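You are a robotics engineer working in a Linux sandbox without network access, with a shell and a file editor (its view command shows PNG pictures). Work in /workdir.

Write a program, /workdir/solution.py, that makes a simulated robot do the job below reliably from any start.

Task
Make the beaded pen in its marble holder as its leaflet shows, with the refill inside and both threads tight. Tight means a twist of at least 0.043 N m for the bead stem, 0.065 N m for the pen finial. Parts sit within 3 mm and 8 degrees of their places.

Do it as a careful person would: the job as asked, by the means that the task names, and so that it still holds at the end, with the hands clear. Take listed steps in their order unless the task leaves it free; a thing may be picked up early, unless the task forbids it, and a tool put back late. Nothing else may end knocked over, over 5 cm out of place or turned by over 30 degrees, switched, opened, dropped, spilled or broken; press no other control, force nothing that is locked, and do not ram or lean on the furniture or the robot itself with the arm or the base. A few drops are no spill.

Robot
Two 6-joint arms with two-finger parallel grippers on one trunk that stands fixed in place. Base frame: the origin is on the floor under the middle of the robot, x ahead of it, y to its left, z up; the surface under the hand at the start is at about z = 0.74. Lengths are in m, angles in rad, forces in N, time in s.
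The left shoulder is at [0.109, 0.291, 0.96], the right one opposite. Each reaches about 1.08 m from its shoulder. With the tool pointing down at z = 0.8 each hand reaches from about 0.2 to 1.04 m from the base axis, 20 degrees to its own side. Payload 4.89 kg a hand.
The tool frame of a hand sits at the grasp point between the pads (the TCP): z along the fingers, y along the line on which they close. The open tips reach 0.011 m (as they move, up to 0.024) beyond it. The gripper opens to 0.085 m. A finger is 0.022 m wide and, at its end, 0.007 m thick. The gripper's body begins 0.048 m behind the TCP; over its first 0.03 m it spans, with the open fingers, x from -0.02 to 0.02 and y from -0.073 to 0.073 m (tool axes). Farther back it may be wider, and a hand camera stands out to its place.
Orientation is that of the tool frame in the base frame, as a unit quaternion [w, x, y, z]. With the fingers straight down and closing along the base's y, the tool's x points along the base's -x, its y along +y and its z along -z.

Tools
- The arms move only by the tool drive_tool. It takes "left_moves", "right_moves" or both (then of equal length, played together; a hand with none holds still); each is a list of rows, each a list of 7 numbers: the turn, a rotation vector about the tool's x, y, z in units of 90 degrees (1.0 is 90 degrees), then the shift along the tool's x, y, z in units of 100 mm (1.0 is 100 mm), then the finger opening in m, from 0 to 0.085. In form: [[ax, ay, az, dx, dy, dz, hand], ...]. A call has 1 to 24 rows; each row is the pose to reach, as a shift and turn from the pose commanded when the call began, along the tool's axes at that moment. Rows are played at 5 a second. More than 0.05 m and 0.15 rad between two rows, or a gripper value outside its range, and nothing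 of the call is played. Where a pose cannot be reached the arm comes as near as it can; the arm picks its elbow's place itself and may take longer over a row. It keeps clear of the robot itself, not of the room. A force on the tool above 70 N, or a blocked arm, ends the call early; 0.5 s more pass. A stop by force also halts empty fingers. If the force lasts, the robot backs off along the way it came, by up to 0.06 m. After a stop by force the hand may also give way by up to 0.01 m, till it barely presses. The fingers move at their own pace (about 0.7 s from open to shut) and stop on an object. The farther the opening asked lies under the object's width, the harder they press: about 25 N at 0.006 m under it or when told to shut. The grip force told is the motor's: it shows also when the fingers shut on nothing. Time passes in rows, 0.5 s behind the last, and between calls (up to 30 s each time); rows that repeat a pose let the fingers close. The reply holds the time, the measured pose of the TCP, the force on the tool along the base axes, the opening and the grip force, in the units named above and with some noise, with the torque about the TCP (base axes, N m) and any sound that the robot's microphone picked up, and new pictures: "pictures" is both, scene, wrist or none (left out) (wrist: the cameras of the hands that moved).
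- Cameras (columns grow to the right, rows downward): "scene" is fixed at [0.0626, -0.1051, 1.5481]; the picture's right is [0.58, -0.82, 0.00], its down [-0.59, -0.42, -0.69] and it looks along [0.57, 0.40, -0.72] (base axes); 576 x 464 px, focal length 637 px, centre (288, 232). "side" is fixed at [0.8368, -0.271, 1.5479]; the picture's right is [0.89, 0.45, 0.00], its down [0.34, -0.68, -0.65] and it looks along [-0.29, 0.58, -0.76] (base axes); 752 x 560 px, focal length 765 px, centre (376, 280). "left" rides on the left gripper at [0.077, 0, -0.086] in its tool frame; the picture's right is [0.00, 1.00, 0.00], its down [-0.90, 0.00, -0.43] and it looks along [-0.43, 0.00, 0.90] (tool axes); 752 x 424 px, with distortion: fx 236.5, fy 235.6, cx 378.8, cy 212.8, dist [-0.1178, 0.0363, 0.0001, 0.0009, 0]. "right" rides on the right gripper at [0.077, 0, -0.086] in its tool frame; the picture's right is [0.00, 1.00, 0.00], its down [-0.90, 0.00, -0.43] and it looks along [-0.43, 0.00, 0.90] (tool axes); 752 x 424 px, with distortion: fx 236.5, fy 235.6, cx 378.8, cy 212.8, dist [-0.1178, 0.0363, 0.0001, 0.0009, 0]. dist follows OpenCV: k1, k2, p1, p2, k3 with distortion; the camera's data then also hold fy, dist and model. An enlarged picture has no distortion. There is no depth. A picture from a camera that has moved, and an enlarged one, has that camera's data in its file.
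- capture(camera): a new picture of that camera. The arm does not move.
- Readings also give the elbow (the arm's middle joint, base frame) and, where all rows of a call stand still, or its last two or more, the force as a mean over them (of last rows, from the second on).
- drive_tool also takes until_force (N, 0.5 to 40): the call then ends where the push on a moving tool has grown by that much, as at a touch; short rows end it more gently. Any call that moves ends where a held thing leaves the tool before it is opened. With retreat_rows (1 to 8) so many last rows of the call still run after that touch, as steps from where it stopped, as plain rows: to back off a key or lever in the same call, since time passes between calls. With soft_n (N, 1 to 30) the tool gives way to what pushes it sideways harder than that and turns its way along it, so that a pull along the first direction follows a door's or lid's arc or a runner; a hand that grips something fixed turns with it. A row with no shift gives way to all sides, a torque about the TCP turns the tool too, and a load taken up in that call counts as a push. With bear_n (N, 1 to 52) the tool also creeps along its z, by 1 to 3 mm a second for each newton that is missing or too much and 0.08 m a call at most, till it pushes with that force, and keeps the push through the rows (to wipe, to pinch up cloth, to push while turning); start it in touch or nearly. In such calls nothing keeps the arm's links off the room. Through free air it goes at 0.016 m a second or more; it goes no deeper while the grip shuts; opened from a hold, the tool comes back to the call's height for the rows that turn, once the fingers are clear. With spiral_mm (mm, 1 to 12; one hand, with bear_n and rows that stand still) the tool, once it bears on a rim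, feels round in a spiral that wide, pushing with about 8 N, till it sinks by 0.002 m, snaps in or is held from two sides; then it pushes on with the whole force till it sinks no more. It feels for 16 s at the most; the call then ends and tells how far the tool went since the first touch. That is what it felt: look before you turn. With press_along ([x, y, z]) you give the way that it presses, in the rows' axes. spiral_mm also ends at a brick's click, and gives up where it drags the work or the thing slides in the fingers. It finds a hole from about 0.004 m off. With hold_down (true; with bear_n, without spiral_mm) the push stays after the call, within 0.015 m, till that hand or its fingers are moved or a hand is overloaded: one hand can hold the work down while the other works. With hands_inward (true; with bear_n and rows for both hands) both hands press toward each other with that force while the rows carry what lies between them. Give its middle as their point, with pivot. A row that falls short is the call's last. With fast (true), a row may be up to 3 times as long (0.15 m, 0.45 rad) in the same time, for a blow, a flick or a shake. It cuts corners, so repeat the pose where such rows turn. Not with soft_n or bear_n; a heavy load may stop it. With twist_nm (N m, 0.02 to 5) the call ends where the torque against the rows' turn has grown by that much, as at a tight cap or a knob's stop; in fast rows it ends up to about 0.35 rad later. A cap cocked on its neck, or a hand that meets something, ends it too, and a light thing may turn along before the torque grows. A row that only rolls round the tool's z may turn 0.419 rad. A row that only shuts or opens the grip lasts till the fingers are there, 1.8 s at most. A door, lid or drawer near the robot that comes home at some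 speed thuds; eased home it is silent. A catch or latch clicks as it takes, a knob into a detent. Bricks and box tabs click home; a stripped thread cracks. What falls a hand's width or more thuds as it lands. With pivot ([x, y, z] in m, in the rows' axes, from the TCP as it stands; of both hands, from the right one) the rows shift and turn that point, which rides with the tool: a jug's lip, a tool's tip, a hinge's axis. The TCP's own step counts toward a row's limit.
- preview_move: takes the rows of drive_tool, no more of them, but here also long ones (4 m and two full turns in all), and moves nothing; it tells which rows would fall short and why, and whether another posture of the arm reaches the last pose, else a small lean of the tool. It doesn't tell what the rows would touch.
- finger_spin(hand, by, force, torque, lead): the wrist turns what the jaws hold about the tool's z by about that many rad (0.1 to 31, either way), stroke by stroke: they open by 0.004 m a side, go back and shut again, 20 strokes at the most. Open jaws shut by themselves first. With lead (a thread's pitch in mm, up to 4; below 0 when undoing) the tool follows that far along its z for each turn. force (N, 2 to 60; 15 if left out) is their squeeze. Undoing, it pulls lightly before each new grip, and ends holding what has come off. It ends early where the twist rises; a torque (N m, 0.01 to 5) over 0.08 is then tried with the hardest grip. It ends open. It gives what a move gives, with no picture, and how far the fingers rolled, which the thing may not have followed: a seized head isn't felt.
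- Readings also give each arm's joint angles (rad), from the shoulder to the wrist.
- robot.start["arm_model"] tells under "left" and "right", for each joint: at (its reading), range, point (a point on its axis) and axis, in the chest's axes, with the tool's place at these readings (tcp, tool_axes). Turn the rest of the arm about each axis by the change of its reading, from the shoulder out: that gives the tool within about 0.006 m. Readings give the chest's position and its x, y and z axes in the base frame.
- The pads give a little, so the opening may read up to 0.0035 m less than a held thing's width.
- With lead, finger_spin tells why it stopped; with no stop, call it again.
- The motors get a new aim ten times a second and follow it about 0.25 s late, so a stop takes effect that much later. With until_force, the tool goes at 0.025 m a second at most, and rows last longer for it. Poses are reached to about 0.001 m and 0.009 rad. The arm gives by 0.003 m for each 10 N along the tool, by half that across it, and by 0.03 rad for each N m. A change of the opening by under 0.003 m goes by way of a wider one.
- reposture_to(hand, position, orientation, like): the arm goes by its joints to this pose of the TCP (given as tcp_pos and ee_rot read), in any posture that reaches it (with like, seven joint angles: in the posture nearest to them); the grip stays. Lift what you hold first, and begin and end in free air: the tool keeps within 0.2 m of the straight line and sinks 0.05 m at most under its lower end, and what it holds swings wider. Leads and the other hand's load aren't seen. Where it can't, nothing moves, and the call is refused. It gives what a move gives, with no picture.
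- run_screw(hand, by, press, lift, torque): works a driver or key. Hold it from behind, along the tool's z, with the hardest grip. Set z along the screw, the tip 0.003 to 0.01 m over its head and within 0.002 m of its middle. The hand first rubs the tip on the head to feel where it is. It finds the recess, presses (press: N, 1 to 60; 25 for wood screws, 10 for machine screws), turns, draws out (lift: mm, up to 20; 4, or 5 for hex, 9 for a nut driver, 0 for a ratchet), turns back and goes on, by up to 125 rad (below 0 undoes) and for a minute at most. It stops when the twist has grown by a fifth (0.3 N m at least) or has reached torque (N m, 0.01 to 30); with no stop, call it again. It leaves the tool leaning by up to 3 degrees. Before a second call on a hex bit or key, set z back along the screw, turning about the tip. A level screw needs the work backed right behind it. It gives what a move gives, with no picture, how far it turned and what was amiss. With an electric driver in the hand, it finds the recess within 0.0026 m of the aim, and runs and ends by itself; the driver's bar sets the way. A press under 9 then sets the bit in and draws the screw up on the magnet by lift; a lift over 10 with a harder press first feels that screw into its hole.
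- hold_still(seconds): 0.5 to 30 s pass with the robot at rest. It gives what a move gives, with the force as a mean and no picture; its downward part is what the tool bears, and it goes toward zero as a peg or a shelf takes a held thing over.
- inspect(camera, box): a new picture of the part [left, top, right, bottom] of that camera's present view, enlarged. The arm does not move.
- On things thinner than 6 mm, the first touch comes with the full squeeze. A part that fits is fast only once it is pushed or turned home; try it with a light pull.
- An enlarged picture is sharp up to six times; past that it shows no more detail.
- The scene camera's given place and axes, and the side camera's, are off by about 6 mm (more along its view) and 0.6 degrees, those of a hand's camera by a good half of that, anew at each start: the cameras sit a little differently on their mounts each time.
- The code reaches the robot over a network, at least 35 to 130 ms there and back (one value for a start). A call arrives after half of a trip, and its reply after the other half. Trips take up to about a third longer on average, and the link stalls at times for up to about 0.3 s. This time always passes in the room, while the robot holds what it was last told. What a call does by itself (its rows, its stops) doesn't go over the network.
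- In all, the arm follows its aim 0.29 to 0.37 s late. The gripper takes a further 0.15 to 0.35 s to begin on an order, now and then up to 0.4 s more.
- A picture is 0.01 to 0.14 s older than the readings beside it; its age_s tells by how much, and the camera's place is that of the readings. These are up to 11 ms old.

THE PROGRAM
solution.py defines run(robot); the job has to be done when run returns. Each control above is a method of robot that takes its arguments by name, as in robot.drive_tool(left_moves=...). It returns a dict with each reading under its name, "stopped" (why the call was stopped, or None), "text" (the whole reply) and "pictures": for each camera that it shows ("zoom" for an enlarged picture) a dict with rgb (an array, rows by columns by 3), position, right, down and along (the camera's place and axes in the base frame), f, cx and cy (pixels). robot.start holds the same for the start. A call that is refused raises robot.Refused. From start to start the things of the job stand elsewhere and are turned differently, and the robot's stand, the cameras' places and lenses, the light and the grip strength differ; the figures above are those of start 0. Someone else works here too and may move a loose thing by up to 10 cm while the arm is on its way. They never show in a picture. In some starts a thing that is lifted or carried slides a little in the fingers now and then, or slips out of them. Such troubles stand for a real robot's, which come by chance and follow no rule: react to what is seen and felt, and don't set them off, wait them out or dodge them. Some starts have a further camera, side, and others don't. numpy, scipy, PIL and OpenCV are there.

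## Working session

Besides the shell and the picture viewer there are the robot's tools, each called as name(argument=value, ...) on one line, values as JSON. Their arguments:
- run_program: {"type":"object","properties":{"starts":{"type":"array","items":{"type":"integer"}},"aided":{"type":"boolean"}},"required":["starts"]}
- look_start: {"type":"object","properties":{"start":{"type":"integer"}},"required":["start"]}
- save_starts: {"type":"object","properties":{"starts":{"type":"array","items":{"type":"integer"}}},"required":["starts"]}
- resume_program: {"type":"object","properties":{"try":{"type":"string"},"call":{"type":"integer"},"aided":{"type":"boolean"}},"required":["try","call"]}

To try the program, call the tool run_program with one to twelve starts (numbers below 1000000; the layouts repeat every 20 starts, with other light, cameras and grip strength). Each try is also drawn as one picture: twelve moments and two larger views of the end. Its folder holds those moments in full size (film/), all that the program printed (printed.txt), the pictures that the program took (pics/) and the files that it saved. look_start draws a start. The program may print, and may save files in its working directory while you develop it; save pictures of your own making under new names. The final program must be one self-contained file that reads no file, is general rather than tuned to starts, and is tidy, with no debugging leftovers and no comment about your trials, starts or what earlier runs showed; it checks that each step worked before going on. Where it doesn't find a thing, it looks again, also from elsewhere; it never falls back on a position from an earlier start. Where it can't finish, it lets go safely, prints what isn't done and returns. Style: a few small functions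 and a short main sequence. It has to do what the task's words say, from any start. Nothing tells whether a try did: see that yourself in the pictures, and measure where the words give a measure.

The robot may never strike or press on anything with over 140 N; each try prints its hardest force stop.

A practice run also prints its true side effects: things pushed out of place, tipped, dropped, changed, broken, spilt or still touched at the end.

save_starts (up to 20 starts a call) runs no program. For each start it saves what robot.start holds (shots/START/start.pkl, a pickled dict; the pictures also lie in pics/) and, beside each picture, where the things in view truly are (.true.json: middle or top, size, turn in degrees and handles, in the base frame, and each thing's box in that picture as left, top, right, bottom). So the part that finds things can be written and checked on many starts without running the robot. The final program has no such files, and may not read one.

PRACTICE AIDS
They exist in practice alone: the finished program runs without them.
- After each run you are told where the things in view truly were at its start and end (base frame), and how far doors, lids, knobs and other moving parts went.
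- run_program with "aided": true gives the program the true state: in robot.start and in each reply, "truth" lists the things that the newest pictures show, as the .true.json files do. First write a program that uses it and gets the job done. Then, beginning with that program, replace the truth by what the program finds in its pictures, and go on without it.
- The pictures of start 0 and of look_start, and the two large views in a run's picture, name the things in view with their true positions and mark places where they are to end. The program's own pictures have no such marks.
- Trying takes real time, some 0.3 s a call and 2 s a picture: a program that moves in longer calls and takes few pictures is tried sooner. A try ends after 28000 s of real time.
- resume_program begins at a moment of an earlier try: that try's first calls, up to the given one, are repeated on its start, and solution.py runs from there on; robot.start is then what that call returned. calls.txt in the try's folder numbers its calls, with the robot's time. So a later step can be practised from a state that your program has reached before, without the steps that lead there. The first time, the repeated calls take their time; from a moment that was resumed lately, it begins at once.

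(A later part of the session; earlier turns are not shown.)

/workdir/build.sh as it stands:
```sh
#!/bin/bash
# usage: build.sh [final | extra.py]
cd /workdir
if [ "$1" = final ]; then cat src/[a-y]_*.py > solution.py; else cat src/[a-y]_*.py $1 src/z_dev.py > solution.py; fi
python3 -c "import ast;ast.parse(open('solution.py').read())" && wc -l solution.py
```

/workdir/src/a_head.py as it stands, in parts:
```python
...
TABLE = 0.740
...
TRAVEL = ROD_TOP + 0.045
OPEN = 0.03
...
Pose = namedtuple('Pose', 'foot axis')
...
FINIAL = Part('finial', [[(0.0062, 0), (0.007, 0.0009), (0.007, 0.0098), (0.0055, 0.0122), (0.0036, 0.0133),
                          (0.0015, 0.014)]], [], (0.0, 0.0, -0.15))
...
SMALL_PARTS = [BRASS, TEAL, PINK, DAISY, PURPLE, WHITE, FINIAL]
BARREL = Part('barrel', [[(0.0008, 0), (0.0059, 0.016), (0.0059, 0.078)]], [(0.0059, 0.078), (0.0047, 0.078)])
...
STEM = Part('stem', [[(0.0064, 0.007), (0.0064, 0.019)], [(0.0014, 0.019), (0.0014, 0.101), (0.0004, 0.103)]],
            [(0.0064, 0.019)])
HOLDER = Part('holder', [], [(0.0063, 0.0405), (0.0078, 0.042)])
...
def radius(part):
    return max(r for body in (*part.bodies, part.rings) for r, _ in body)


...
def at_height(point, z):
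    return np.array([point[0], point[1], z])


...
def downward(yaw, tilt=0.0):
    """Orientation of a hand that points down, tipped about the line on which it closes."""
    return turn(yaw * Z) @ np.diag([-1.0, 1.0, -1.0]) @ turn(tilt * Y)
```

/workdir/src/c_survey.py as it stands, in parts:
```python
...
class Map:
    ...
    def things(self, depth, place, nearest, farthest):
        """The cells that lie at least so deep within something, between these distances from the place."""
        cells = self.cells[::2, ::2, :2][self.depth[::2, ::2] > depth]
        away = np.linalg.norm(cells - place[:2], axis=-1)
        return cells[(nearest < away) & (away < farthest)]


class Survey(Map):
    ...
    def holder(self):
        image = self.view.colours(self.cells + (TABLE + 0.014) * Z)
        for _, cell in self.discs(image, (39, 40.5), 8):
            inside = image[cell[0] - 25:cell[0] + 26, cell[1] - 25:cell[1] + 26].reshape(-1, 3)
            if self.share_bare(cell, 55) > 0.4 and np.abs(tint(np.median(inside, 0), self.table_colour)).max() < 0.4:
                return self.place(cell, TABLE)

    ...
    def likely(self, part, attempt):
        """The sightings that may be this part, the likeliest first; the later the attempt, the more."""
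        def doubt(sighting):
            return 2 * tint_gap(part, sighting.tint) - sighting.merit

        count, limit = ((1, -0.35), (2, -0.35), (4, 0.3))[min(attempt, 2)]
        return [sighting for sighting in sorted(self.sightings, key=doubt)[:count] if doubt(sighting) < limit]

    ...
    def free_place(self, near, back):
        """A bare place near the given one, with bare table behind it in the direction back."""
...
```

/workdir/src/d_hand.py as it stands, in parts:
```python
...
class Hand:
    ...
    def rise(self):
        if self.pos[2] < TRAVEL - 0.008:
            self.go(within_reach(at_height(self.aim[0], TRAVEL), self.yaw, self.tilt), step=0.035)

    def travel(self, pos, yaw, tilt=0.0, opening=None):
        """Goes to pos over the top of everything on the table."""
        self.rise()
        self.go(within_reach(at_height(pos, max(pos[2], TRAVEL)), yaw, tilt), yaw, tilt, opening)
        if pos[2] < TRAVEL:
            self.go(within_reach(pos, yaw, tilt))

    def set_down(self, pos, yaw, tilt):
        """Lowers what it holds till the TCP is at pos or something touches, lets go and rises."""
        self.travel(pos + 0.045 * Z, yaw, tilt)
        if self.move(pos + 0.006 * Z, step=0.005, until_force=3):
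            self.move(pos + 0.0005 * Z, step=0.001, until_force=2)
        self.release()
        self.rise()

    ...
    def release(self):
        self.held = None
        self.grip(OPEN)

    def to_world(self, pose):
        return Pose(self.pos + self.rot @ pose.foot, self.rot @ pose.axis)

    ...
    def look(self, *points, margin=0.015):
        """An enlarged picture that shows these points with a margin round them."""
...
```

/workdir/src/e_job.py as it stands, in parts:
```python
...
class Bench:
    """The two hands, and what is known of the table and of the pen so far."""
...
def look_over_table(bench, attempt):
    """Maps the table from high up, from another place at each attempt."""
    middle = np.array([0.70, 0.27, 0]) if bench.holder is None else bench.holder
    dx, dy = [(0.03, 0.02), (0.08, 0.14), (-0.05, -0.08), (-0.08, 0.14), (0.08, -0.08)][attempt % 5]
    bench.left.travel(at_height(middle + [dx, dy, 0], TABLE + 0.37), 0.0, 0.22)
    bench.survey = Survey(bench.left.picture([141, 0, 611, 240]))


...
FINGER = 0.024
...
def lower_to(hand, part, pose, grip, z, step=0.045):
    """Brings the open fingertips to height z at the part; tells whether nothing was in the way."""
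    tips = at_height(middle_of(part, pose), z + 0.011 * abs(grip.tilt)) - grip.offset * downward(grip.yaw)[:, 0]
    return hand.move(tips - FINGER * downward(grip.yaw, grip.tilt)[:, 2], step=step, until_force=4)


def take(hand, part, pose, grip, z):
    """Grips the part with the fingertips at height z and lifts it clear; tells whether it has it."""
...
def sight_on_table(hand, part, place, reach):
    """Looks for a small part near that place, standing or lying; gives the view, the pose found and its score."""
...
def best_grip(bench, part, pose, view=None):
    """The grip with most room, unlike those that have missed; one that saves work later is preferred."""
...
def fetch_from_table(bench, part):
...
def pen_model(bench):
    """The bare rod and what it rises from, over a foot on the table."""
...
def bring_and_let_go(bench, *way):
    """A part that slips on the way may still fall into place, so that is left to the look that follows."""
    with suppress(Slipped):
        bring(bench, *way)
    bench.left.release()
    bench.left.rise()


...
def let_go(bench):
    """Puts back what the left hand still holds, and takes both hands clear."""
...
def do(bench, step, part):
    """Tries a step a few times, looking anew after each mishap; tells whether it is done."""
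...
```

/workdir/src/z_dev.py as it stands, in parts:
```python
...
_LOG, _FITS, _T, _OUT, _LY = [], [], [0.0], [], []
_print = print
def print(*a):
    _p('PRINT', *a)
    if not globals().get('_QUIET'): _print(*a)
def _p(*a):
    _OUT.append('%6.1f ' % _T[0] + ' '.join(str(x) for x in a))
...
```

```bash
cd /workdir; for d in runs/021_*; do echo $d; grep -A2 "drive l 24" $d/trace.txt | grep -v "^--" | cut -c1-100 | tail -12; grep "FIT.*holder" $d/trace.txt | tail -1 | cut -c1-200; done
```

```text
runs/021_start27
 630.1    #360 drive l 24 [636.5 329.7 940.1] F [0.1, -0.2, -0.3] Tz 0.0 0.02 w 0.014 g 4.5 
 631.1    #361 drive l 1 [635.9 329.3 940. ] F [0.6, 0.3, 0.5] Tz -0.05 0.04 w 0.014 g 4.8 
 632.5    #362 drive l 1 [635.9 329.3 940. ] F [0.7, 0.7, 0.9] Tz 0.0 0.02 w 0.0293 g 0.0 
 666.7    #372 drive l 24 [636.1 330.4 938.7] F [-0.3, 0.1, 0.7] Tz -0.01 0.01 w 0.0139 g 5.3 
 667.7    #373 drive l 1 [635.3 329.8 938.4] F [-0.3, 0.9, 2.6] Tz 0.0 -0.05 w 0.0139 g 5.0 
 669.1    #374 drive l 1 [635.9 330.5 938.1] F [0.9, -0.1, 0.0] Tz 0.01 -0.03 w 0.0305 g 0.2 
 681.0    #381 drive l 24 [636.3 330.2 938.6] F [0.1, 0.2, 0.1] Tz 0.0 -0.04 w 0.0138 g 3.1 
 682.0    #382 drive l 1 [635.7 329.3 938.7] F [-0.6, 0.4, 0.0] Tz -0.03 0.0 w 0.0131 g 2.3 
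 683.4    #383 drive l 1 [635.7 329.3 938.7] F [-0.1, 0.2, -0.6] Tz -0.02 0.01 w 0.0299 g 0.0 
 695.3    #390 drive l 24 [637.1 330.8 938.4] F [-0.1, -1.3, 0.1] Tz 0.0 0.01 w 0.0132 g 2.7 
 696.3    #391 drive l 1 [635.7 330.7 938.8] F [0.6, 0.7, 0.3] Tz 0.03 0.0 w 0.0132 g 3.0 
 697.7    #392 drive l 1 [635.9 330.7 938.8] F [-0.2, 0.8, 0.5] Tz 0.03 0.01 w 0.03 g 0.1 
 233.4 FIT 34 pic [30] holder score 0.60 moved [0.5 0.3 0. ] foot [635.5 329.8 740. ] top [635.5 329.8 782. ] lean 0.0 truth [0.635, 0.33, 0.761] 0 [0.74, 0.782]
runs/021_start32
 565.8    #333 drive l 24 [636.  231.  937.8] F [0.1, 0.4, 1.0] Tz -0.01 -0.01 w 0.0133 g 7.2 
 566.7    #334 drive l 1 [634.8 230.  938.2] F [-0.1, -0.2, -0.2] Tz -0.01 -0.01 w 0.0133 g 6.1 
 568.0    #335 drive l 1 [634.9 230.  938.2] F [0.8, -0.1, 0.0] Tz 0.02 -0.02 w 0.0299 g 0.2 
 601.5    #345 drive l 24 [636.1 230.6 938.5] F [0.6, -1.2, -0.1] Tz 0.0 0.0 w 0.013 g 3.9 
 602.5    #346 drive l 1 [636.2 230.5 938.5] F [0.4, 1.2, 0.0] Tz -0.01 0.03 w 0.013 g 4.1 
 603.8    #347 drive l 1 [635.2 229.9 938.7] F [0.5, -0.5, -0.2] Tz 0.0 0.02 w 0.03 g 0.0 
 616.1    #354 drive l 24 [636.3 231.2 938.5] F [-0.1, 0.3, 0.3] Tz 0.0 0.0 w 0.0133 g 4.1 
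 617.0    #355 drive l 1 [635.1 230.1 938.4] F [-0.3, 0.7, 0.0] Tz -0.03 0.01 w 0.0133 g 4.0 
 618.4    #356 drive l 1 [635.  230.1 938.4] F [-1.1, 0.4, -0.3] Tz -0.01 -0.01 w 0.0299 g 0.0 
 630.7    #363 drive l 24 [635.9 231.3 938.7] F [0.4, -0.4, -0.2] Tz 0.0 0.0 w 0.0134 g 7.1 
 631.6    #364 drive l 1 [634.7 230.2 938.6] F [0.6, -0.1, -0.8] Tz 0.0 -0.01 w 0.0134 g 7.5 
 632.9    #365 drive l 1 [634.7 230.2 938.6] F [0.5, 0.1, 0.4] Tz -0.02 0.01 w 0.03 g 0.1 
  56.8 FIT 17 pic [12] holder score 0.85 moved [-0.3 -0.   0. ] foot [634.8 230.1 740. ] top [634.8 230.1 782. ] lean 0.0 truth [0.635, 0.23, 0.761] 0 [0.74, 0.782]
runs/021_start34
 588.4    #353 drive l 24 [686.  280.8 938.7] F [-0.5, -0.1, 0.1] Tz -0.01 -0.05 w 0.013 g 2.7 
 589.4    #354 drive l 1 [685.2 280.5 938.5] F [0.5, -0.3, -0.4] Tz 0.01 -0.01 w 0.013 g 2.9 
 590.9    #355 drive l 1 [685.2 280.5 938.5] F [0.5, -0.3, -0.4] Tz 0.0 0.01 w 0.0299 g 0.0 
 624.1    #365 drive l 24 [685.4 281.  937.9] F [-1.2, -0.1, 0.4] Tz -0.03 0.0 w 0.013 g 2.3 
 625.2    #366 drive l 1 [684.5 280.3 938. ] F [0.2, 0.6, -0.5] Tz 0.01 0.06 w 0.013 g 2.0 
 626.7    #367 drive l 1 [684.7 279.8 937.9] F [0.1, -0.4, 0.9] Tz 0.03 0.02 w 0.0298 g 0.2 
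 639.0    #374 drive l 24 [685.5 280.6 938.8] F [-0.2, 0.3, 0.1] Tz -0.01 0.0 w 0.0131 g 3.9 
 639.9    #375 drive l 1 [684.8 279.8 938.6] F [-0.4, -1.0, 1.9] Tz 0.01 0.01 w 0.0131 g 4.1 
 641.2    #376 drive l 1 [684.7 279.9 938.4] F [0.5, -0.4, 0.1] Tz -0.03 0.03 w 0.03 g 0.0 
 652.6    #383 drive l 24 [687.  281.4 938.3] F [0.2, -0.1, 0.1] Tz -0.02 0.01 w 0.0131 g 2.2 
 653.6    #384 drive l 1 [685.1 280.1 938.2] F [0.0, 0.5, 2.1] Tz 0.01 0.0 w 0.0131 g 2.7 
 654.9    #385 drive l 1 [685.1 280.1 938.2] F [-0.2, -0.4, 0.4] Tz -0.03 0.0 w 0.03 g 0.1 
  57.6 FIT 17 pic [12] holder score 0.80 moved [-0.1 -0.   0. ] foot [685.  280.1 740. ] top [685.  280.1 782. ] lean 0.0 truth [0.685, 0.28, 0.761] 0 [0.74, 0.782]
runs/021_start36
 570.3    #339 drive l 24 [736.5 230.6 937.7] F [-0.1, -0.1, 2.2] Tz 0.04 0.02 w 0.0137 g 5.1 
 571.2    #340 drive l 1 [735.4 230.  937.6] F [-0.4, 0.0, 2.6] Tz -0.02 -0.01 w 0.0137 g 4.9 
 572.5    #341 drive l 1 [735.1 229.8 936.4] F [-0.6, 0.3, -1.3] Tz 0.02 -0.01 w 0.0304 g 0.0 
 606.7    #351 drive l 24 [736.7 230.4 939.2] F [0.8, 0.2, 0.6] Tz 0.0 -0.01 w 0.0137 g 6.7 
 607.6    #352 drive l 1 [735.6 229.4 939.1] F [0.5, -0.5, 0.8] Tz 0.0 -0.02 w 0.0137 g 6.6 
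 609.0    #353 drive l 1 [735.6 229.4 939.1] F [0.1, -0.2, -0.7] Tz -0.01 -0.03 w 0.0301 g 0.1 
 621.2    #360 drive l 24 [736.2 230.1 938.7] F [-0.4, -0.6, 0.2] Tz 0.02 0.02 w 0.0139 g 7.0 
 622.1    #361 drive l 1 [735.2 229.7 938.6] F [-0.3, 0.1, 0.5] Tz 0.02 -0.02 w 0.0139 g 6.3 
 623.5    #362 drive l 1 [735.2 229.6 938.7] F [0.0, 0.0, -0.8] Tz -0.01 -0.01 w 0.0299 g 0.1 
 635.8    #369 drive l 24 [737.  230.7 938.1] F [0.1, 0.2, -0.1] Tz 0.0 -0.03 w 0.0138 g 6.6 
 636.7    #370 drive l 1 [735.5 229.9 938.4] F [0.5, 0.5, 0.2] Tz 0.0 0.01 w 0.0138 g 6.5 
 638.0    #371 drive l 1 [735.5 229.9 938.4] F [0.1, 0.4, -0.1] Tz 0.0 -0.01 w 0.0301 g 0.1 
  57.3 FIT 17 pic [12] holder score 0.84 moved [-0.1  0.   0. ] foot [735.1 229.9 740. ] top [735.1 229.9 782. ] lean 0.0 truth [0.735, 0.23, 0.761] 0 [0.74, 0.782]
runs/021_start41
 589.7    #353 drive l 24 [736.3 229.2 938.6] F [0.5, 0.4, -0.5] Tz 0.0 -0.02 w 0.0131 g 3.5 
 590.6    #354 drive l 1 [735.  229.9 938.4] F [-1.0, -0.3, 0.3] Tz 0.0 0.01 w 0.0131 g 3.5 
 592.0    #355 drive l 1 [735.1 229.8 938.4] F [0.0, -0.1, 0.4] Tz 0.0 -0.02 w 0.0302 g 0.0 
 625.5    #365 drive l 24 [736.2 230.1 938.7] F [0.5, -0.4, 0.2] Tz 0.02 -0.01 w 0.0134 g 2.5 
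 626.4    #366 drive l 1 [735.2 230.  939. ] F [0.1, 0.6, 1.0] Tz -0.02 0.03 w 0.0134 g 2.7 
 627.8    #367 drive l 1 [735.3 230.1 939. ] F [-0.1, -0.6, 0.2] Tz 0.01 0.0 w 0.0301 g 0.0 
 639.3    #374 drive l 24 [735.6 230.7 938.9] F [-0.5, 0.1, 0.1] Tz -0.02 -0.02 w 0.0131 g 2.9 
 640.3    #375 drive l 1 [734.7 230.1 938.8] F [0.2, -0.4, 0.1] Tz -0.02 -0.01 w 0.0131 g 1.7 
 641.6    #376 drive l 1 [734.7 229.9 938.8] F [1.0, 0.0, 0.3] Tz 0.01 0.0 w 0.0301 g 0.1 
 653.3    #383 drive l 24 [735.2 229.6 938.9] F [0.1, 0.6, -0.2] Tz -0.02 0.01 w 0.0133 g 2.4 
 654.3    #384 drive l 1 [734.5 229.5 938.8] F [0.1, -0.2, -0.7] Tz 0.0 -0.03 w 0.0133 g 2.8 
 655.6    #385 drive l 1 [734.4 229.4 938.8] F [0.2, -0.5, -0.2] Tz -0.01 0.0 w 0.0303 g 0.1 
  53.6 FIT 17 pic [12] holder score 0.81 moved [0.1 0.1 0. ] foot [735.1 229.8 740. ] top [735.1 229.8 782. ] lean 0.0 truth [0.735, 0.23, 0.761] 0 [0.74, 0.782]
runs/021_start42
 575.3    #348 drive l 24 [835.4 230.8 939.2] F [0.6, -0.3, -0.8] Tz -0.03 -0.01 w 0.0135 g 4.2 
 576.1    #349 drive l 1 [834.6 230.4 939. ] F [0.5, 0.4, -0.2] Tz 0.0 0.0 w 0.0135 g 3.3 
 577.4    #350 drive l 1 [834.6 230.3 939. ] F [-1.0, 0.2, -0.1] Tz -0.01 -0.01 w 0.03 g 0.1 
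 610.4    #360 drive l 24 [836.  230.7 938.7] F [-0.9, 0.1, 0.6] Tz -0.01 0.01 w 0.0132 g 2.8 
 611.2    #361 drive l 1 [834.7 230.1 938.7] F [-0.1, 0.0, 1.2] Tz 0.01 0.03 w 0.0132 g 3.0 
 612.7    #362 drive l 1 [834.7 230.1 938.7] F [0.1, -0.5, -0.3] Tz 0.01 0.04 w 0.0296 g 0.1 
 624.0    #369 drive l 24 [836.4 230.5 938.5] F [0.2, -0.2, -0.5] Tz -0.05 -0.01 w 0.0134 g 2.9 
 624.8    #370 drive l 1 [834.9 230.2 938.4] F [0.9, -0.1, 0.7] Tz 0.01 0.01 w 0.0134 g 3.8 
 626.1    #371 drive l 1 [834.8 230.2 938.4] F [0.6, 1.4, 0.1] Tz 0.01 -0.02 w 0.03 g 0.1 
 637.4    #378 drive l 24 [836.3 230.5 938.4] F [0.0, 0.4, 0.2] Tz 0.03 -0.01 w 0.0134 g 3.2 
 638.2    #379 drive l 1 [835.4 229.7 938.1] F [-0.4, 0.6, 0.0] Tz 0.01 0.0 w 0.0134 g 3.5 
 639.5    #380 drive l 1 [835.4 229.7 938.1] F [-0.7, 0.1, -0.8] Tz 0.02 0.03 w 0.0301 g 0.0 
  56.1 FIT 17 pic [12] holder score 0.78 moved [-0.1 -0.3  0. ] foot [834.9 229.7 740. ] top [834.9 229.7 782. ] lean 0.0 truth [0.835, 0.23, 0.761] 0 [0.74, 0.782]
```

```bash
cd /workdir; cat > dev/x5.py <<'E'


_QUIET = True
def _held_truth(bench, part):
    hand = bench.left; hand.rise()
    v = hand.look(hand.to_world(hand.held).foot, margin=0.02)
    T = [t for t in v.truth if part.name.split()[0] in t['name'] and t['centre'][2] > 0.85]
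    return 'tilt%s' % (T[0]['tilt'] if T else '?')
def _try(bench, part):
    t = _T[0]
    try:
        fetch_from_table(bench, part)
        return '%s %.0fs' % (_held_truth(bench, part), _T[0] - t)
    except Failed as e:
        print(e); let_go(bench)
        return 'FAIL'
def _main(robot):
    rng = np.random.default_rng(int(1e4 * sum(robot.start['left_tcp_pos'])))
    bench = Bench(robot); hand = bench.left; res = []
    for step, part in [(get_ready, HOLDER), (stand_barrel, BARREL), (screw_in_stem, STEM)]:
        if not do(bench, step, part): return _print('failed', part.name)
    for part in rng.permutation(5)[:3]:
        part = SMALL_PARTS[1 + part]
        a = rng.uniform(0, 6.28); place = bench.holder + (0.041 + radius(part)) * np.array([np.cos(a), np.sin(a), 0])
        bench.misses = []
        g = best_grip(bench, part, Pose(place, Z))
        S = bench.survey.likely(part, 0)
        if not S: continue
        if len(bench.survey.things(0.003, place, 0, 0.03)) and min(np.linalg.norm(s.place - place) for s in bench.survey.sightings) < 0.04: continue
        hand.travel(at_height(S[0].place, TRAVEL), 0.0, opening=OPEN)
        view, pose, score = sight_on_table(hand, part, S[0].place, 0.014)
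        if score < 0.5: continue
        g0 = best_grip(bench, part, pose, view)._replace(tilt=g.tilt, offset=g.offset)
        hand.travel(at_height(pose.foot - FINGER * downward(g0.yaw, g0.tilt)[:, 2], TRAVEL), g0.yaw, g0.tilt)
        if not (lower_to(hand, part, pose, g0, TABLE + 0.026) and take(hand, part, pose, g0, TABLE + 0.002)): continue
        hand.set_down(at_height(place - downward(g.yaw, g.tilt) @ hand.held.foot, hand.taken_at[0][2]), g.yaw, g.tilt)
        _p('DROP at rim', part.name, place * 1000, g)
        look_over_table(bench, 0)
        r = _try(bench, part); res.append('%s rim%.1f %s' % (part.name[:3], a, r))
        if hand.held:
            hand.set_down(*hand.taken_at) if False else bring_and_let_go(bench, part, pen_model(bench), [0.0, 1.4], 0.019, 0.03, 0.007, 3); bench.stack.append(part)
    for k in range(5):
        r = _try(bench, FINIAL); res.append('fin ' + r)
        if not hand.held or k == 4: break
        near = np.array([max(bench.holder[0] - 0.08, 0.52), bench.holder[1] - 0.14, TABLE])
        place = bench.survey.free_place(near, -downward(-2.0)[:, 0])
        hand.travel(at_height(place, TABLE + 0.04), rng.uniform(-2.4, -1.2), rng.uniform(0.9, 1.05))
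        _p('DROP finial'); hand.release(); hand.rise()
    _print(' | '.join(res))
E
./build.sh dev/x5.py
```

```text
1183 solution.py
```

run_program(starts=[24,28,31,37,39,43], aided=true)

```text
start 24: the program ran to its end; ended at 813 s after 367 calls; force stops 0; side effects: pn finial is still touched; picture: runs/022_start24/film.png
truly, at the start (base frame, m): pen barrel middle [0.657, 0.398, 0.783], turned -102.0 degrees; ink refill middle [0.613, 0.408, 0.777], turned -102.0 degrees; brass spacer bead middle [0.682, 0.063, 0.744], turned 147.0 degrees; teal clay bead middle [0.548, 0.271, 0.745], turned 50.0 degrees; pink clay bead middle [0.735, 0.172, 0.746], turned 121.0 degrees; daisy clay bead middle [0.49, 0.144, 0.748], turned 94.0 degrees; purple clay bead middle [0.661, 0.029, 0.746], turned 4.0 degrees; white clay bead middle [0.48, 0.282, 0.745], turned 179.0 degrees; brass spacer bead middle [0.572, 0.18, 0.744], turned 12.0 degrees; bead stem middle [0.569, 0.417, 0.818], turned -102.0 degrees; pen finial middle [0.551, 0.122, 0.747], turned -45.0 degrees; pen parts block middle [0.613, 0.407, 0.757], turned -102.0 degrees; marble pen holder middle [0.635, 0.23, 0.761], turned -90.0 degrees; earring box middle [0.525, -0.058, 0.749], turned -86.0 degrees; pink mailer left inner wall middle [0.543, -0.143, 0.741], turned to -0.0 degrees (shut 90.0, open 0.0); pink mailer left wall top middle [0.543, -0.174, 0.741], turned to -0.0 degrees (shut 90.0, open 0.0)
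truly, at the end (base frame, m): pen barrel middle [0.635, 0.23, 0.785], turned -112.0 degrees; ink refill middle [0.612, 0.407, 0.777], turned -103.0 degrees; brass spacer bead middle [0.682, 0.063, 0.744], turned 147.0 degrees; teal clay bead middle [0.548, 0.271, 0.745], turned 50.0 degrees; pink clay bead middle [0.735, 0.172, 0.746], turned 121.0 degrees; daisy clay bead middle [0.49, 0.144, 0.748], turned 94.0 degrees; purple clay bead middle [0.661, 0.029, 0.746], turned 4.0 degrees; white clay bead middle [0.637, 0.232, 0.841], turned -129.0 degrees; brass spacer bead middle [0.572, 0.18, 0.744], turned 12.0 degrees; bead stem middle [0.637, 0.232, 0.869], turned 14.0 degrees; pen finial middle [0.611, 0.095, 0.948], turned 125.0 degrees; marble pen holder middle [0.635, 0.23, 0.761], turned -90.0 degrees; pink mailer left outer wall middle [0.543, -0.205, 0.741], turned to -0.0 degrees (shut 90.0, open 0.0); pink mailer left wall top middle [0.543, -0.174, 0.741], turned to -0.0 degrees (shut 90.0, open 0.0); pendant box middle [0.635, -0.058, 0.749], turned -86.0 degrees; pink mailer left back ear middle [0.621, -0.214, 0.741], turned to 0.0 degrees (shut 90.0, open 0.0)
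truly, parts that move: pink mailer left inner wall turns from 90 (shut) to 0 (open) degrees: -0 at the start, -0 to -0 on the way, -0 at the end; pink mailer left wall top turns from 90 (shut) to 0 (open) degrees: -0 at the start, -0 to -0 on the way, -0 at the end; pink mailer left outer wall turns from 90 (shut) to 0 (open) degrees: -0 at the start, -0 to -0 on the way, -0 at the end; pink mailer left back ear turns from 90 (shut) to 0 (open) degrees: 0 at the start, 0 to 0 on the way, 0 at the end; pink mailer left front ear turns from 90 (shut) to 0 (open) degrees: -0 at the start, -0 to -0 on the way, -0 at the end
whi rim4.8 tilt0 70s | fin tilt0 19s | fin tilt1 184s | fin tilt0 92s | fin tilt138 35s | fin tilt0 159s
sim 813 s, real 1188 s, 87 pictures

start 28: the program ran to its end; ended at 824 s after 377 calls; force stops 0; side effects: pn finial is still touched; picture: runs/022_start28/film.png
truly, at the start (base frame, m): pen barrel middle [0.545, 0.374, 0.783], turned -82.0 degrees; ink refill middle [0.501, 0.368, 0.777], turned -82.0 degrees; brass spacer bead middle [0.439, 0.102, 0.744], turned -54.0 degrees; teal clay bead middle [0.655, 0.027, 0.745], turned -51.0 degrees; pink clay bead middle [0.713, -0.035, 0.746], turned -110.0 degrees; daisy clay bead middle [0.595, 0.16, 0.748], turned 93.0 degrees; purple clay bead middle [0.528, 0.113, 0.746], turned 74.0 degrees; white clay bead middle [0.489, 0.038, 0.745], turned 157.0 degrees; brass spacer bead middle [0.424, 0.16, 0.744], turned 41.0 degrees; bead stem middle [0.456, 0.362, 0.818], turned -82.0 degrees; pen finial middle [0.45, 0.028, 0.747], turned 78.0 degrees; pendant box middle [0.585, -0.058, 0.749], turned -86.0 degrees; earring box middle [0.475, -0.058, 0.749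], turned -86.0 degrees; pink mailer left inner wall middle [0.493, -0.143, 0.741], turned to -0.0 degrees (shut 90.0, open 0.0); pink mailer left wall top middle [0.493, -0.174, 0.741], turned to -0.0 degrees (shut 90.0, open 0.0); pink mailer left back ear middle [0.571, -0.214, 0.741], turned to 0.0 degrees (shut 90.0, open 0.0)
truly, at the end (base frame, m): pen barrel middle [0.585, 0.23, 0.785], turned -80.0 degrees; ink refill middle [0.5, 0.368, 0.777], turned -82.0 degrees; brass spacer bead middle [0.439, 0.102, 0.744], turned -54.0 degrees; teal clay bead middle [0.655, 0.027, 0.745], turned -51.0 degrees; pink clay bead middle [0.713, -0.035, 0.746], turned -110.0 degrees; daisy clay bead middle [0.595, 0.16, 0.748], turned 93.0 degrees; purple clay bead middle [0.585, 0.23, 0.852], turned 117.0 degrees; white clay bead middle [0.585, 0.23, 0.841], turned 177.0 degrees; brass spacer bead middle [0.424, 0.16, 0.744], turned 41.0 degrees; bead stem middle [0.585, 0.23, 0.869], turned 76.0 degrees; pen finial middle [0.542, 0.114, 0.945], turned 89.0 degrees; marble pen holder middle [0.585, 0.23, 0.761], turned -90.0 degrees; pink mailer left back ear middle [0.571, -0.214, 0.741], turned to 0.0 degrees (shut 90.0, open 0.0); pink mailer left outer wall middle [0.493, -0.205, 0.741], turned to -0.0 degrees (shut 90.0, open 0.0); pink mailer left wall top middle [0.493, -0.174, 0.741], turned to -0.0 degrees (shut 90.0, open 0.0); pink mailer left lid wing middle [0.653, -0.221, 0.741], turned to 0.0 degrees (shut 90.0, open 0.0)
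truly, parts that move: pink mailer left inner wall turns from 90 (shut) to 0 (open) degrees: -0 at the start, -0 to -0 on the way, -0 at the end; pink mailer left wall top turns from 90 (shut) to 0 (open) degrees: -0 at the start, -0 to -0 on the way, -0 at the end; pink mailer left back ear turns from 90 (shut) to 0 (open) degrees: 0 at the start, 0 to 0 on the way, 0 at the end; pink mailer left outer wall turns from 90 (shut) to 0 (open) degrees: -0 at the start, -0 to -0 on the way, -0 at the end; pink mailer left lid wing turns from 90 (shut) to 0 (open) degrees: 0 at the start, 0 to 0 on the way, 0 at the end; pink mailer back wall turns from 90 (shut) to 0 (open) degrees: -0 at the start, -0 to -0 on the way, -0 at the end
whi rim3.9 tilt0 57s | pur rim0.6 tilt1 60s | fin tilt6 19s | fin tilt0 102s | fin tilt0 105s | fin tilt0 100s | fin tilt0 82s
sim 824 s, real 1156 s, 85 pictures

start 31: the program ran to its end; ended at 911 s after 427 calls; force stops 0; side effects: pn finial is still touched; picture: runs/022_start31/film.png
truly, at the start (base frame, m): pen barrel middle [0.652, 0.388, 0.783], turned -82.0 degrees; ink refill middle [0.607, 0.381, 0.777], turned -82.0 degrees; brass spacer bead middle [0.626, 0.136, 0.744], turned -39.0 degrees; teal clay bead middle [0.463, 0.356, 0.745], turned -113.0 degrees; pink clay bead middle [0.45, 0.092, 0.746], turned 118.0 degrees; daisy clay bead middle [0.508, 0.305, 0.748], turned -155.0 degrees; purple clay bead middle [0.387, 0.209, 0.746], turned 52.0 degrees; white clay bead middle [0.483, 0.178, 0.745], turned 124.0 degrees; brass spacer bead middle [0.448, 0.221, 0.744], turned -23.0 degrees; bead stem middle [0.563, 0.375, 0.818], turned -82.0 degrees; pen finial middle [0.499, 0.358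, 0.747], turned -30.0 degrees; pen parts block middle [0.607, 0.381, 0.757], turned -82.0 degrees; earring box middle [0.475, -0.058, 0.749], turned -86.0 degrees; pendant box middle [0.585, -0.058, 0.749], turned -86.0 degrees; marble pen holder middle [0.585, 0.23, 0.761], turned -90.0 degrees; pink mailer left inner wall middle [0.493, -0.143, 0.741], turned to -0.0 degrees (shut 90.0, open 0.0)
truly, at the end (base frame, m): pen barrel middle [0.584, 0.23, 0.785], turned -80.0 degrees; ink refill middle [0.606, 0.381, 0.777], turned -82.0 degrees; brass spacer bead middle [0.626, 0.136, 0.744], turned -39.0 degrees; teal clay bead middle [0.463, 0.356, 0.745], turned -113.0 degrees; pink clay bead middle [0.585, 0.23, 0.854], turned 158.0 degrees; daisy clay bead middle [0.585, 0.23, 0.868], turned -98.0 degrees; purple clay bead middle [0.584, 0.23, 0.842], turned 81.0 degrees; white clay bead middle [0.483, 0.178, 0.745], turned 124.0 degrees; brass spacer bead middle [0.448, 0.221, 0.744], turned -23.0 degrees; bead stem middle [0.585, 0.23, 0.869], turned 72.0 degrees; pen finial middle [0.492, 0.113, 0.946], turned -93.0 degrees; marble pen holder middle [0.585, 0.23, 0.761], turned -90.0 degrees; pink mailer left back ear middle [0.571, -0.214, 0.741], turned to 0.0 degrees (shut 90.0, open 0.0); pink mailer left outer wall middle [0.493, -0.205, 0.741], turned to -0.0 degrees (shut 90.0, open 0.0); pink mailer left wall top middle [0.493, -0.174, 0.741], turned to -0.0 degrees (shut 90.0, open 0.0); pink mailer left lid wing middle [0.653, -0.221, 0.741], turned to 0.0 degrees (shut 90.0, open 0.0)
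truly, parts that move: pink mailer left inner wall turns from 90 (shut) to 0 (open) degrees: -0 at the start, -0 to -0 on the way, -0 at the end; pink mailer left back ear turns from 90 (shut) to 0 (open) degrees: 0 at the start, 0 to 0 on the way, 0 at the end; pink mailer left outer wall turns from 90 (shut) to 0 (open) degrees: -0 at the start, -0 to -0 on the way, -0 at the end; pink mailer left wall top turns from 90 (shut) to 0 (open) degrees: -0 at the start, -0 to -0 on the way, -0 at the end; pink mailer left lid wing turns from 90 (shut) to 0 (open) degrees: 0 at the start, 0 to 0 on the way, 0 at the end; pink mailer back wall turns from 90 (shut) to 0 (open) degrees: -0 at the start, -0 to -0 on the way, -0 at the end
pur rim3.7 tilt0 57s | pin rim1.1 tilt0 58s | dai rim5.4 tilt2 103s | fin tilt0 20s | fin tilt0 76s | fin tilt0 80s | fin tilt0 80s | fin tilt0 84s
sim 911 s, real 1286 s, 98 pictures

start 37: the program ran to its end; ended at 971 s after 438 calls; force stops 0; side effects: pn finial is still touched; picture: runs/022_start37/film.png
truly, at the start (base frame, m): pen barrel middle [0.582, 0.503, 0.783], turned -81.0 degrees; ink refill middle [0.537, 0.496, 0.777], turned -81.0 degrees; brass spacer bead middle [0.512, 0.381, 0.744], turned 90.0 degrees; teal clay bead middle [0.469, 0.282, 0.745], turned -108.0 degrees; pink clay bead middle [0.669, 0.333, 0.746], turned -33.0 degrees; daisy clay bead middle [0.657, 0.246, 0.748], turned 123.0 degrees; purple clay bead middle [0.506, 0.286, 0.746], turned -50.0 degrees; white clay bead middle [0.58, 0.208, 0.745], turned 174.0 degrees; brass spacer bead middle [0.396, 0.323, 0.744], turned 117.0 degrees; bead stem middle [0.493, 0.489, 0.818], turned -81.0 degrees; pen finial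 middle [0.493, 0.194, 0.747], turned -75.0 degrees; earring box middle [0.475, 0.042, 0.749], turned -86.0 degrees; pen parts block middle [0.537, 0.496, 0.757], turned -81.0 degrees; pendant box middle [0.585, 0.042, 0.749], turned -86.0 degrees; pink mailer left inner wall middle [0.493, -0.043, 0.741], turned to -0.0 degrees (shut 90.0, open 0.0); pink mailer left wall top middle [0.493, -0.074, 0.741], turned to -0.0 degrees (shut 90.0, open 0.0)
truly, at the end (base frame, m): pen barrel middle [0.585, 0.33, 0.785], turned -79.0 degrees; ink refill middle [0.537, 0.496, 0.777], turned -81.0 degrees; brass spacer bead middle [0.512, 0.381, 0.744], turned 90.0 degrees; teal clay bead middle [0.469, 0.282, 0.745], turned -108.0 degrees; pink clay bead middle [0.586, 0.332, 0.842], turned 3.0 degrees; daisy clay bead middle [0.657, 0.246, 0.748], turned 123.0 degrees; purple clay bead middle [0.586, 0.332, 0.854], turned -1.0 degrees; white clay bead middle [0.58, 0.208, 0.745], turned 174.0 degrees; brass spacer bead middle [0.396, 0.323, 0.744], turned 117.0 degrees; bead stem middle [0.587, 0.332, 0.869], turned 86.0 degrees; pen finial middle [0.49, 0.195, 0.943], turned -46.0 degrees; pink mailer back wall middle [0.573, -0.215, 0.741], turned to -0.0 degrees (shut 90.0, open 0.0); earring box middle [0.475, 0.042, 0.749], turned -86.0 degrees; marble pen holder middle [0.584, 0.33, 0.761], turned -89.0 degrees; pink mailer middle [0.493, -0.215, 0.741], turned -90.0 degrees; pink mailer lid middle [0.652, -0.215, 0.741], turned to -0.0 degrees (shut 90.0, open 0.0)
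truly, parts that move: pink mailer left inner wall turns from 90 (shut) to 0 (open) degrees: -0 at the start, -0 to -0 on the way, -0 at the end; pink mailer left wall top turns from 90 (shut) to 0 (open) degrees: -0 at the start, -0 to -0 on the way, -0 at the end; pink mailer back wall turns from 90 (shut) to 0 (open) degrees: -0 at the start, -0 to -0 on the way, -0 at the end; pink mailer lid turns from 90 (shut) to 0 (open) degrees: -0 at the start, -0 to -0 on the way, -0 at the end; pink mailer right back ear turns from 90 (shut) to 0 (open) degrees: 0 at the start, 0 to 0 on the way, 0 at the end; pink mailer left back ear turns from 90 (shut) to 0 (open) degrees: 0 at the start, 0 to 0 on the way, 0 at the end
pin rim5.0 tilt0 62s | pur rim0.2 tilt1 64s | fin tilt0 27s | fin tilt1 155s | fin tilt1 97s | fin tilt0 150s | fin tilt0 94s
sim 971 s, real 1368 s, 101 pictures

start 39: the program ran to its end; ended at 1017 s after 455 calls; force stops 0; side effects: pn finial is still touched; picture: runs/022_start39/film.png
truly, at the start (base frame, m): pen barrel middle [0.676, 0.384, 0.783], turned -82.0 degrees; ink refill middle [0.632, 0.378, 0.777], turned -82.0 degrees; brass spacer bead middle [0.629, 0.308, 0.744], turned 92.0 degrees; teal clay bead middle [0.554, 0.038, 0.745], turned 26.0 degrees; pink clay bead middle [0.635, 0.112, 0.746], turned 89.0 degrees; daisy clay bead middle [0.601, 0.151, 0.748], turned -28.0 degrees; purple clay bead middle [0.69, 0.297, 0.746], turned -95.0 degrees; white clay bead middle [0.474, 0.122, 0.745], turned 147.0 degrees; brass spacer bead middle [0.631, 0.077, 0.744], turned 88.0 degrees; bead stem middle [0.587, 0.371, 0.818], turned -82.0 degrees; pen finial middle [0.603, 0.11, 0.747], turned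 91.0 degrees; earring box middle [0.525, -0.058, 0.749], turned -86.0 degrees; pendant box middle [0.635, -0.058, 0.749], turned -86.0 degrees; pen parts block middle [0.632, 0.378, 0.757], turned -82.0 degrees; pink mailer left inner wall middle [0.543, -0.143, 0.741], turned to -0.0 degrees (shut 90.0, open 0.0); pink mailer left wall top middle [0.543, -0.174, 0.741], turned to -0.0 degrees (shut 90.0, open 0.0)
truly, at the end (base frame, m): pen barrel middle [0.634, 0.229, 0.785], turned -79.0 degrees; ink refill middle [0.631, 0.378, 0.777], turned -82.0 degrees; brass spacer bead middle [0.629, 0.308, 0.744], turned 92.0 degrees; teal clay bead middle [0.629, 0.01, 0.745], turned 28.0 degrees; pink clay bead middle [0.601, 0.266, 0.746], turned 9.0 degrees; daisy clay bead middle [0.601, 0.151, 0.748], turned -28.0 degrees; purple clay bead middle [0.69, 0.297, 0.746], turned -95.0 degrees; white clay bead middle [0.633, 0.23, 0.841], turned 175.0 degrees; brass spacer bead middle [0.631, 0.076, 0.744], turned 87.0 degrees; bead stem middle [0.633, 0.229, 0.869], turned 74.0 degrees; pen finial middle [0.561, 0.098, 0.951], turned -130.0 degrees; marble pen holder middle [0.634, 0.23, 0.761], turned -88.0 degrees; pink mailer left outer wall middle [0.543, -0.205, 0.741], turned to -0.0 degrees (shut 90.0, open 0.0); pink mailer left wall top middle [0.543, -0.174, 0.741], turned to -0.0 degrees (shut 90.0, open 0.0); pink mailer left back ear middle [0.621, -0.214, 0.741], turned to 0.0 degrees (shut 90.0, open 0.0); pink mailer left inner wall middle [0.543, -0.143, 0.741], turned to -0.0 degrees (shut 90.0, open 0.0)
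truly, parts that move: pink mailer left inner wall turns from 90 (shut) to 0 (open) degrees: -0 at the start, -0 to -0 on the way, -0 at the end; pink mailer left wall top turns from 90 (shut) to 0 (open) degrees: -0 at the start, -0 to -0 on the way, -0 at the end; pink mailer left outer wall turns from 90 (shut) to 0 (open) degrees: -0 at the start, -0 to -0 on the way, -0 at the end; pink mailer left back ear turns from 90 (shut) to 0 (open) degrees: 0 at the start, 0 to 0 on the way, 0 at the end; pink mailer left front ear turns from 90 (shut) to 0 (open) degrees: -0 at the start, -0 to -0 on the way, -0 at the end
pin rim2.3 FAIL | whi rim0.2 tilt0 58s | fin tilt1 22s | fin tilt140 168s | fin tilt0 29s | fin tilt1 169s | fin tilt0 94s
sim 1017 s, real 1386 s, 116 pictures

start 43: the program ran to its end; ended at 1186 s after 498 calls; force stops 0; side effects: pn finial is still touched; picture: runs/022_start43/film.png
truly, at the start (base frame, m): pen barrel middle [0.543, 0.4, 0.783], turned -98.0 degrees; ink refill middle [0.499, 0.406, 0.777], turned -98.0 degrees; brass spacer bead middle [0.416, 0.219, 0.744], turned -3.0 degrees; teal clay bead middle [0.411, 0.285, 0.745], turned -141.0 degrees; pink clay bead middle [0.344, 0.299, 0.746], turned -96.0 degrees; daisy clay bead middle [0.593, 0.333, 0.748], turned 43.0 degrees; purple clay bead middle [0.592, 0.113, 0.746], turned 86.0 degrees; white clay bead middle [0.535, 0.046, 0.745], turned 168.0 degrees; brass spacer bead middle [0.438, 0.152, 0.744], turned -55.0 degrees; bead stem middle [0.454, 0.412, 0.818], turned -98.0 degrees; pen finial middle [0.451, 0.062, 0.747], turned -102.0 degrees; pendant box middle [0.535, -0.058, 0.749], turned -86.0 degrees; pen parts block middle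 [0.499, 0.406, 0.757], turned -98.0 degrees; earring box middle [0.425, -0.058, 0.749], turned -86.0 degrees; pink mailer left inner wall middle [0.443, -0.143, 0.741], turned to -0.0 degrees (shut 90.0, open 0.0); pink mailer left wall top middle [0.443, -0.174, 0.741], turned to -0.0 degrees (shut 90.0, open 0.0)
truly, at the end (base frame, m): pen barrel middle [0.535, 0.23, 0.785], turned -100.0 degrees; ink refill middle [0.498, 0.406, 0.777], turned -98.0 degrees; brass spacer bead middle [0.416, 0.219, 0.744], turned -3.0 degrees; teal clay bead middle [0.411, 0.285, 0.745], turned -141.0 degrees; pink clay bead middle [0.535, 0.23, 0.842], turned -77.0 degrees; daisy clay bead middle [0.535, 0.23, 0.856], turned 138.0 degrees; purple clay bead middle [0.592, 0.113, 0.746], turned 86.0 degrees; white clay bead middle [0.558, 0.273, 0.745], turned 66.0 degrees; brass spacer bead middle [0.438, 0.152, 0.744], turned -55.0 degrees; bead stem middle [0.535, 0.23, 0.869], turned 32.0 degrees; pen finial middle [0.492, 0.113, 0.946], turned -148.0 degrees; marble pen holder middle [0.535, 0.23, 0.761], turned -90.0 degrees; pink mailer left back ear middle [0.521, -0.214, 0.741], turned to 0.0 degrees (shut 90.0, open 0.0); pink mailer left lid wing middle [0.603, -0.221, 0.741], turned to 0.0 degrees (shut 90.0, open 0.0); pink mailer back wall middle [0.523, -0.315, 0.741], turned to -0.0 degrees (shut 90.0, open 0.0); pink mailer lid middle [0.602, -0.315, 0.741], turned to -0.0 degrees (shut 90.0, open 0.0)
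truly, parts that move: pink mailer left inner wall turns from 90 (shut) to 0 (open) degrees: -0 at the start, -0 to -0 on the way, -0 at the end; pink mailer left wall top turns from 90 (shut) to 0 (open) degrees: -0 at the start, -0 to -0 on the way, -0 at the end; pink mailer left back ear turns from 90 (shut) to 0 (open) degrees: 0 at the start, 0 to 0 on the way, 0 at the end; pink mailer left lid wing turns from 90 (shut) to 0 (open) degrees: 0 at the start, 0 to 0 on the way, 0 at the end; pink mailer back wall turns from 90 (shut) to 0 (open) degrees: -0 at the start, -0 to -0 on the way, -0 at the end; pink mailer lid turns from 90 (shut) to 0 (open) degrees: -0 at the start, -0 to -0 on the way, -0 at the end; pink mailer left outer wall turns from 90 (shut) to 0 (open) degrees: -0 at the start, -0 to -0 on the way, -0 at the end; pink mailer left front ear turns from 90 (shut) to 0 (open) degrees: -0 at the start, -0 to -0 on the way, -0 at the end
pin rim4.7 tilt1 62s | dai rim5.4 tilt1 75s | whi rim1.1 FAIL | fin tilt0 19s | fin tilt1 150s | fin tilt0 88s | fin tilt1 177s | fin tilt0 177s
sim 1186 s, real 1606 s, 119 pictures
```

```bash
cd /workdir; for r in 39 43; do echo == $r; awk '/DROP at rim/{n++} n=='$([ $r = 39 ] && echo 1 || echo 3) runs/022_start$r/trace.txt | grep -v "drive l [0-9]* .* g 0.[0-9] $" | sed -e 's/moved.*foot \[/foot [/' -e 's/top \[[^]]*\]//' | cut -c1-190 | head -36; done
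```

```text
== 39
 220.0 DROP at rim pink bead [600.9 265.7 740. ] Grip(yaw=np.float64(-0.75), tilt=0.0, offset=-0.007)
 222.1 <look_over_table -> 
 222.1 <best_grip pink bead -> [-0.75, 0.0, -0.007]
 228.0 FIT 27 pic [23] pink bead score 0.88 foot [601.8 266.  740. ]  lean 0.0 truth [0.601, 0.266, 0.746] 0 [0.74, 0.752]
 228.0 <best_grip pink bead -> [-0.75, 0.0, -0.007]
 235.8    #133 drive l 4 [600.9 267.7 836.6] F [0.9, -0.2, 1.3] Tz -0.01 -0.01 w 0.0306 g 0.0 stopped in row 4 (left hand): the force on the tool changed 
 239.4 <look_over_table -> 
 239.4 <best_grip pink bead -> [-0.15, -0.12, -0.007]
 244.4 FIT 28 pic [25] pink bead score 0.88 foot [601.8 266.3 740. ]  lean 0.0 truth [0.601, 0.266, 0.746] 0 [0.74, 0.752]
 244.4 <best_grip pink bead -> [-0.15, -0.12, -0.007]
 253.6 FIT 29 pic [26] pink bead score 0.84 foot [601.5 266.3 740. ]  lean 0.0 truth [0.601, 0.266, 0.746] 0 [0.74, 0.752]
 255.4    #142 drive l 4 [591.6 267.7 782.1] F [-0.3, 0.5, -1.1] Tz -0.04 0.01 w 0.0306 g 0.1 stopped in row 4 (left hand): the force on the tool changed 
 255.4 <take pink bead -> False
 259.0 <look_over_table -> 
 259.0 <best_grip pink bead -> [-0.75, -0.12, 0.0]
 265.2 FIT 30 pic [28] pink bead score 0.89 foot [601.7 266.3 740. ]  lean 0.0 truth [0.601, 0.266, 0.746] 0 [0.74, 0.752]
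 265.2 <best_grip pink bead -> [-0.45, -0.12, 0.0]
 274.9 FIT 31 pic [29] pink bead score 0.82 foot [601.7 266.4 740. ]  lean 0.0 truth [0.601, 0.266, 0.746] 0 [0.74, 0.752]
 276.6    #151 drive l 4 [599.1 268.  784. ] F [-1.1, 0.4, -0.1] Tz -0.02 -0.02 w 0.0306 g 0.1 stopped in row 3 (left hand): the force on the tool changed 
 276.6 <take pink bead -> False
 276.6 <best_grip pink bead -> [0.15, 0.0, 0.0]
 280.4 FIT 32 pic [30] pink bead score 0.87 foot [690.4 296.5 740. ]  lean 0.0 truth [0.601, 0.266, 0.746] 0 [0.74, 0.752]
 282.9 <look_over_table -> 
 282.9 <best_grip pink bead -> [-1.35, -0.12, -0.007]
 288.9 FIT 33 pic [32] pink bead score 0.90 foot [601.7 266.1 740. ]  lean 0.0 truth [0.601, 0.266, 0.746] 0 [0.74, 0.752]
 288.9 <best_grip pink bead -> [-1.35, -0.12, -0.007]
 298.2 FIT 34 pic [33] pink bead score 0.86 foot [601.6 266.3 740. ]  lean 0.0 truth [0.601, 0.266, 0.746] 0 [0.74, 0.752]
 300.1    #162 drive l 4 [599.2 275.5 779.6] F [-0.5, -0.4, -0.4] Tz -0.03 -0.03 w 0.0306 g 0.0 stopped in row 4 (left hand): the force on the tool changed 
 300.1 <take pink bead -> False
 300.1 <best_grip pink bead -> [0.15, 0.0, 0.0]
 305.2 FIT 35 pic [34] pink bead score 0.87 foot [690.3 296.4 740. ]  lean 0.0 truth [0.601, 0.266, 0.746] 0 [0.74, 0.752]
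 307.4 <look_over_table -> 
 307.4 <best_grip pink bead -> [-1.05, -0.12, 0.0]
 313.1 FIT 36 pic [36] pink bead score 0.89 foot [601.7 266.1 740. ]  lean 0.0 truth [0.601, 0.266, 0.746] 0 [0.74, 0.752]
 313.1 <best_grip pink bead -> [-1.05, -0.12, 0.0]
 322.5 FIT 37 pic [37] pink bead score 0.85 foot [601.5 266.2 740. ]  lean 0.0 truth [0.601, 0.266, 0.746] 0 [0.74, 0.752]
== 43
 442.4 DROP at rim white bead [557.3 273.3 740. ] Grip(yaw=np.float64(-2.1), tilt=0.0, offset=-0.007)
 446.6 <look_over_table -> 
 446.6 <best_grip white bead -> [-2.1, 0.0, -0.007]
 454.1 FIT 40 pic [44] white bead score 0.86 foot [558.1 273.  740. ]  lean 0.0 truth [0.558, 0.273, 0.745] 0 [0.74, 0.75]
 454.1 <best_grip white bead -> [-2.1, 0.0, -0.007]
 463.6 FIT 41 pic [45] white bead score 0.81 foot [557.5 272.4 740. ]  lean 0.0 truth [0.558, 0.273, 0.745] 0 [0.74, 0.75]
 465.4    #229 drive l 3 [561.1 278.5 780.6] F [0.5, 0.8, 1.6] Tz 0.02 0.0 w 0.0303 g 0.1 stopped in row 3 (left hand): the force on the tool changed 
 465.4 <take white bead -> False
 471.6 <look_over_table -> 
 471.6 <best_grip white bead -> [-1.5, -0.12, -0.007]
 478.4 FIT 42 pic [47] white bead score 0.85 foot [557.7 272.9 740. ]  lean 0.0 truth [0.558, 0.273, 0.745] 0 [0.74, 0.75]
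 478.4 <best_grip white bead -> [-1.5, -0.12, -0.007]
 487.9 FIT 43 pic [48] white bead score 0.78 foot [557.9 272.3 740. ]  lean 0.0 truth [0.558, 0.273, 0.745] 0 [0.74, 0.75]
 487.9 LYING score 0.67 middle [555.1 274.4 747.6] heading 3.14
 494.5    #238 drive l 4 [557.4 283.  781. ] F [0.4, 1.3, -0.9] Tz 0.0 0.0 w 0.0303 g 0.0 stopped in row 4 (left hand): the force on the tool changed 
 494.5 <take white bead -> False
 494.5 <best_grip white bead -> [0.0, 0.0, 0.0]
 499.8 FIT 44 pic [49] white bead score 0.74 foot [437.3 151.9 740. ]  lean 0.0 truth [0.558, 0.273, 0.745] 0 [0.74, 0.75]
 499.8 LYING score 0.75 middle [436.9 153.2 747.6] heading 3.14
 504.7 <look_over_table -> 
 504.7 <best_grip white bead -> [0.0, 0.0, 0.0]
 510.3 FIT 45 pic [51] white bead score 0.32 foot [281.2 310.7 740. ]  lean 0.0 truth [0.558, 0.273, 0.745] 0 [0.74, 0.75]
 510.3 LYING score 0.42 middle [282.2 304.6 747.6] heading 0.00
 510.3 <best_grip white bead -> [0.0, 0.0, 0.0]
 515.3 FIT 46 pic [52] white bead score 0.54 foot [451.3  65.9 740. ]  lean 0.0 truth [0.558, 0.273, 0.745] 0 [0.74, 0.75]
 515.3 LYING score 0.67 middle [450.9  63.8 747.6] heading 1.57
 515.3 <best_grip white bead -> [0.0, 0.0, 0.0]
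 519.4 FIT 47 pic [53] white bead score 0.74 foot [437.4 152.1 740. ]  lean 0.0 truth [0.558, 0.273, 0.745] 0 [0.74, 0.75]
 519.4 LYING score 0.75 middle [437.  153.4 747.6] heading 3.14
 519.4 <best_grip white bead -> [0.0, 0.0, 0.0]
 523.4 FIT 48 pic [54] white bead score 0.73 foot [415.2 219.  740. ]  lean 0.0 truth [0.558, 0.273, 0.745] 0 [0.74, 0.75]
 523.4 LYING score 0.75 middle [414.7 220.4 747.6] heading 3.14
 527.6 <look_over_table -> 
 527.6 <best_grip white bead -> [0.0, 0.0, 0.0]
 532.8 FIT 49 pic [56] white bead score 0.55 foot [451.1  66.2 740. ]  lean 0.0 truth [0.558, 0.273, 0.745] 0 [0.74, 0.75]
 532.8 LYING score 0.66 middle [450.6  64.2 747.6] heading 1.57
```

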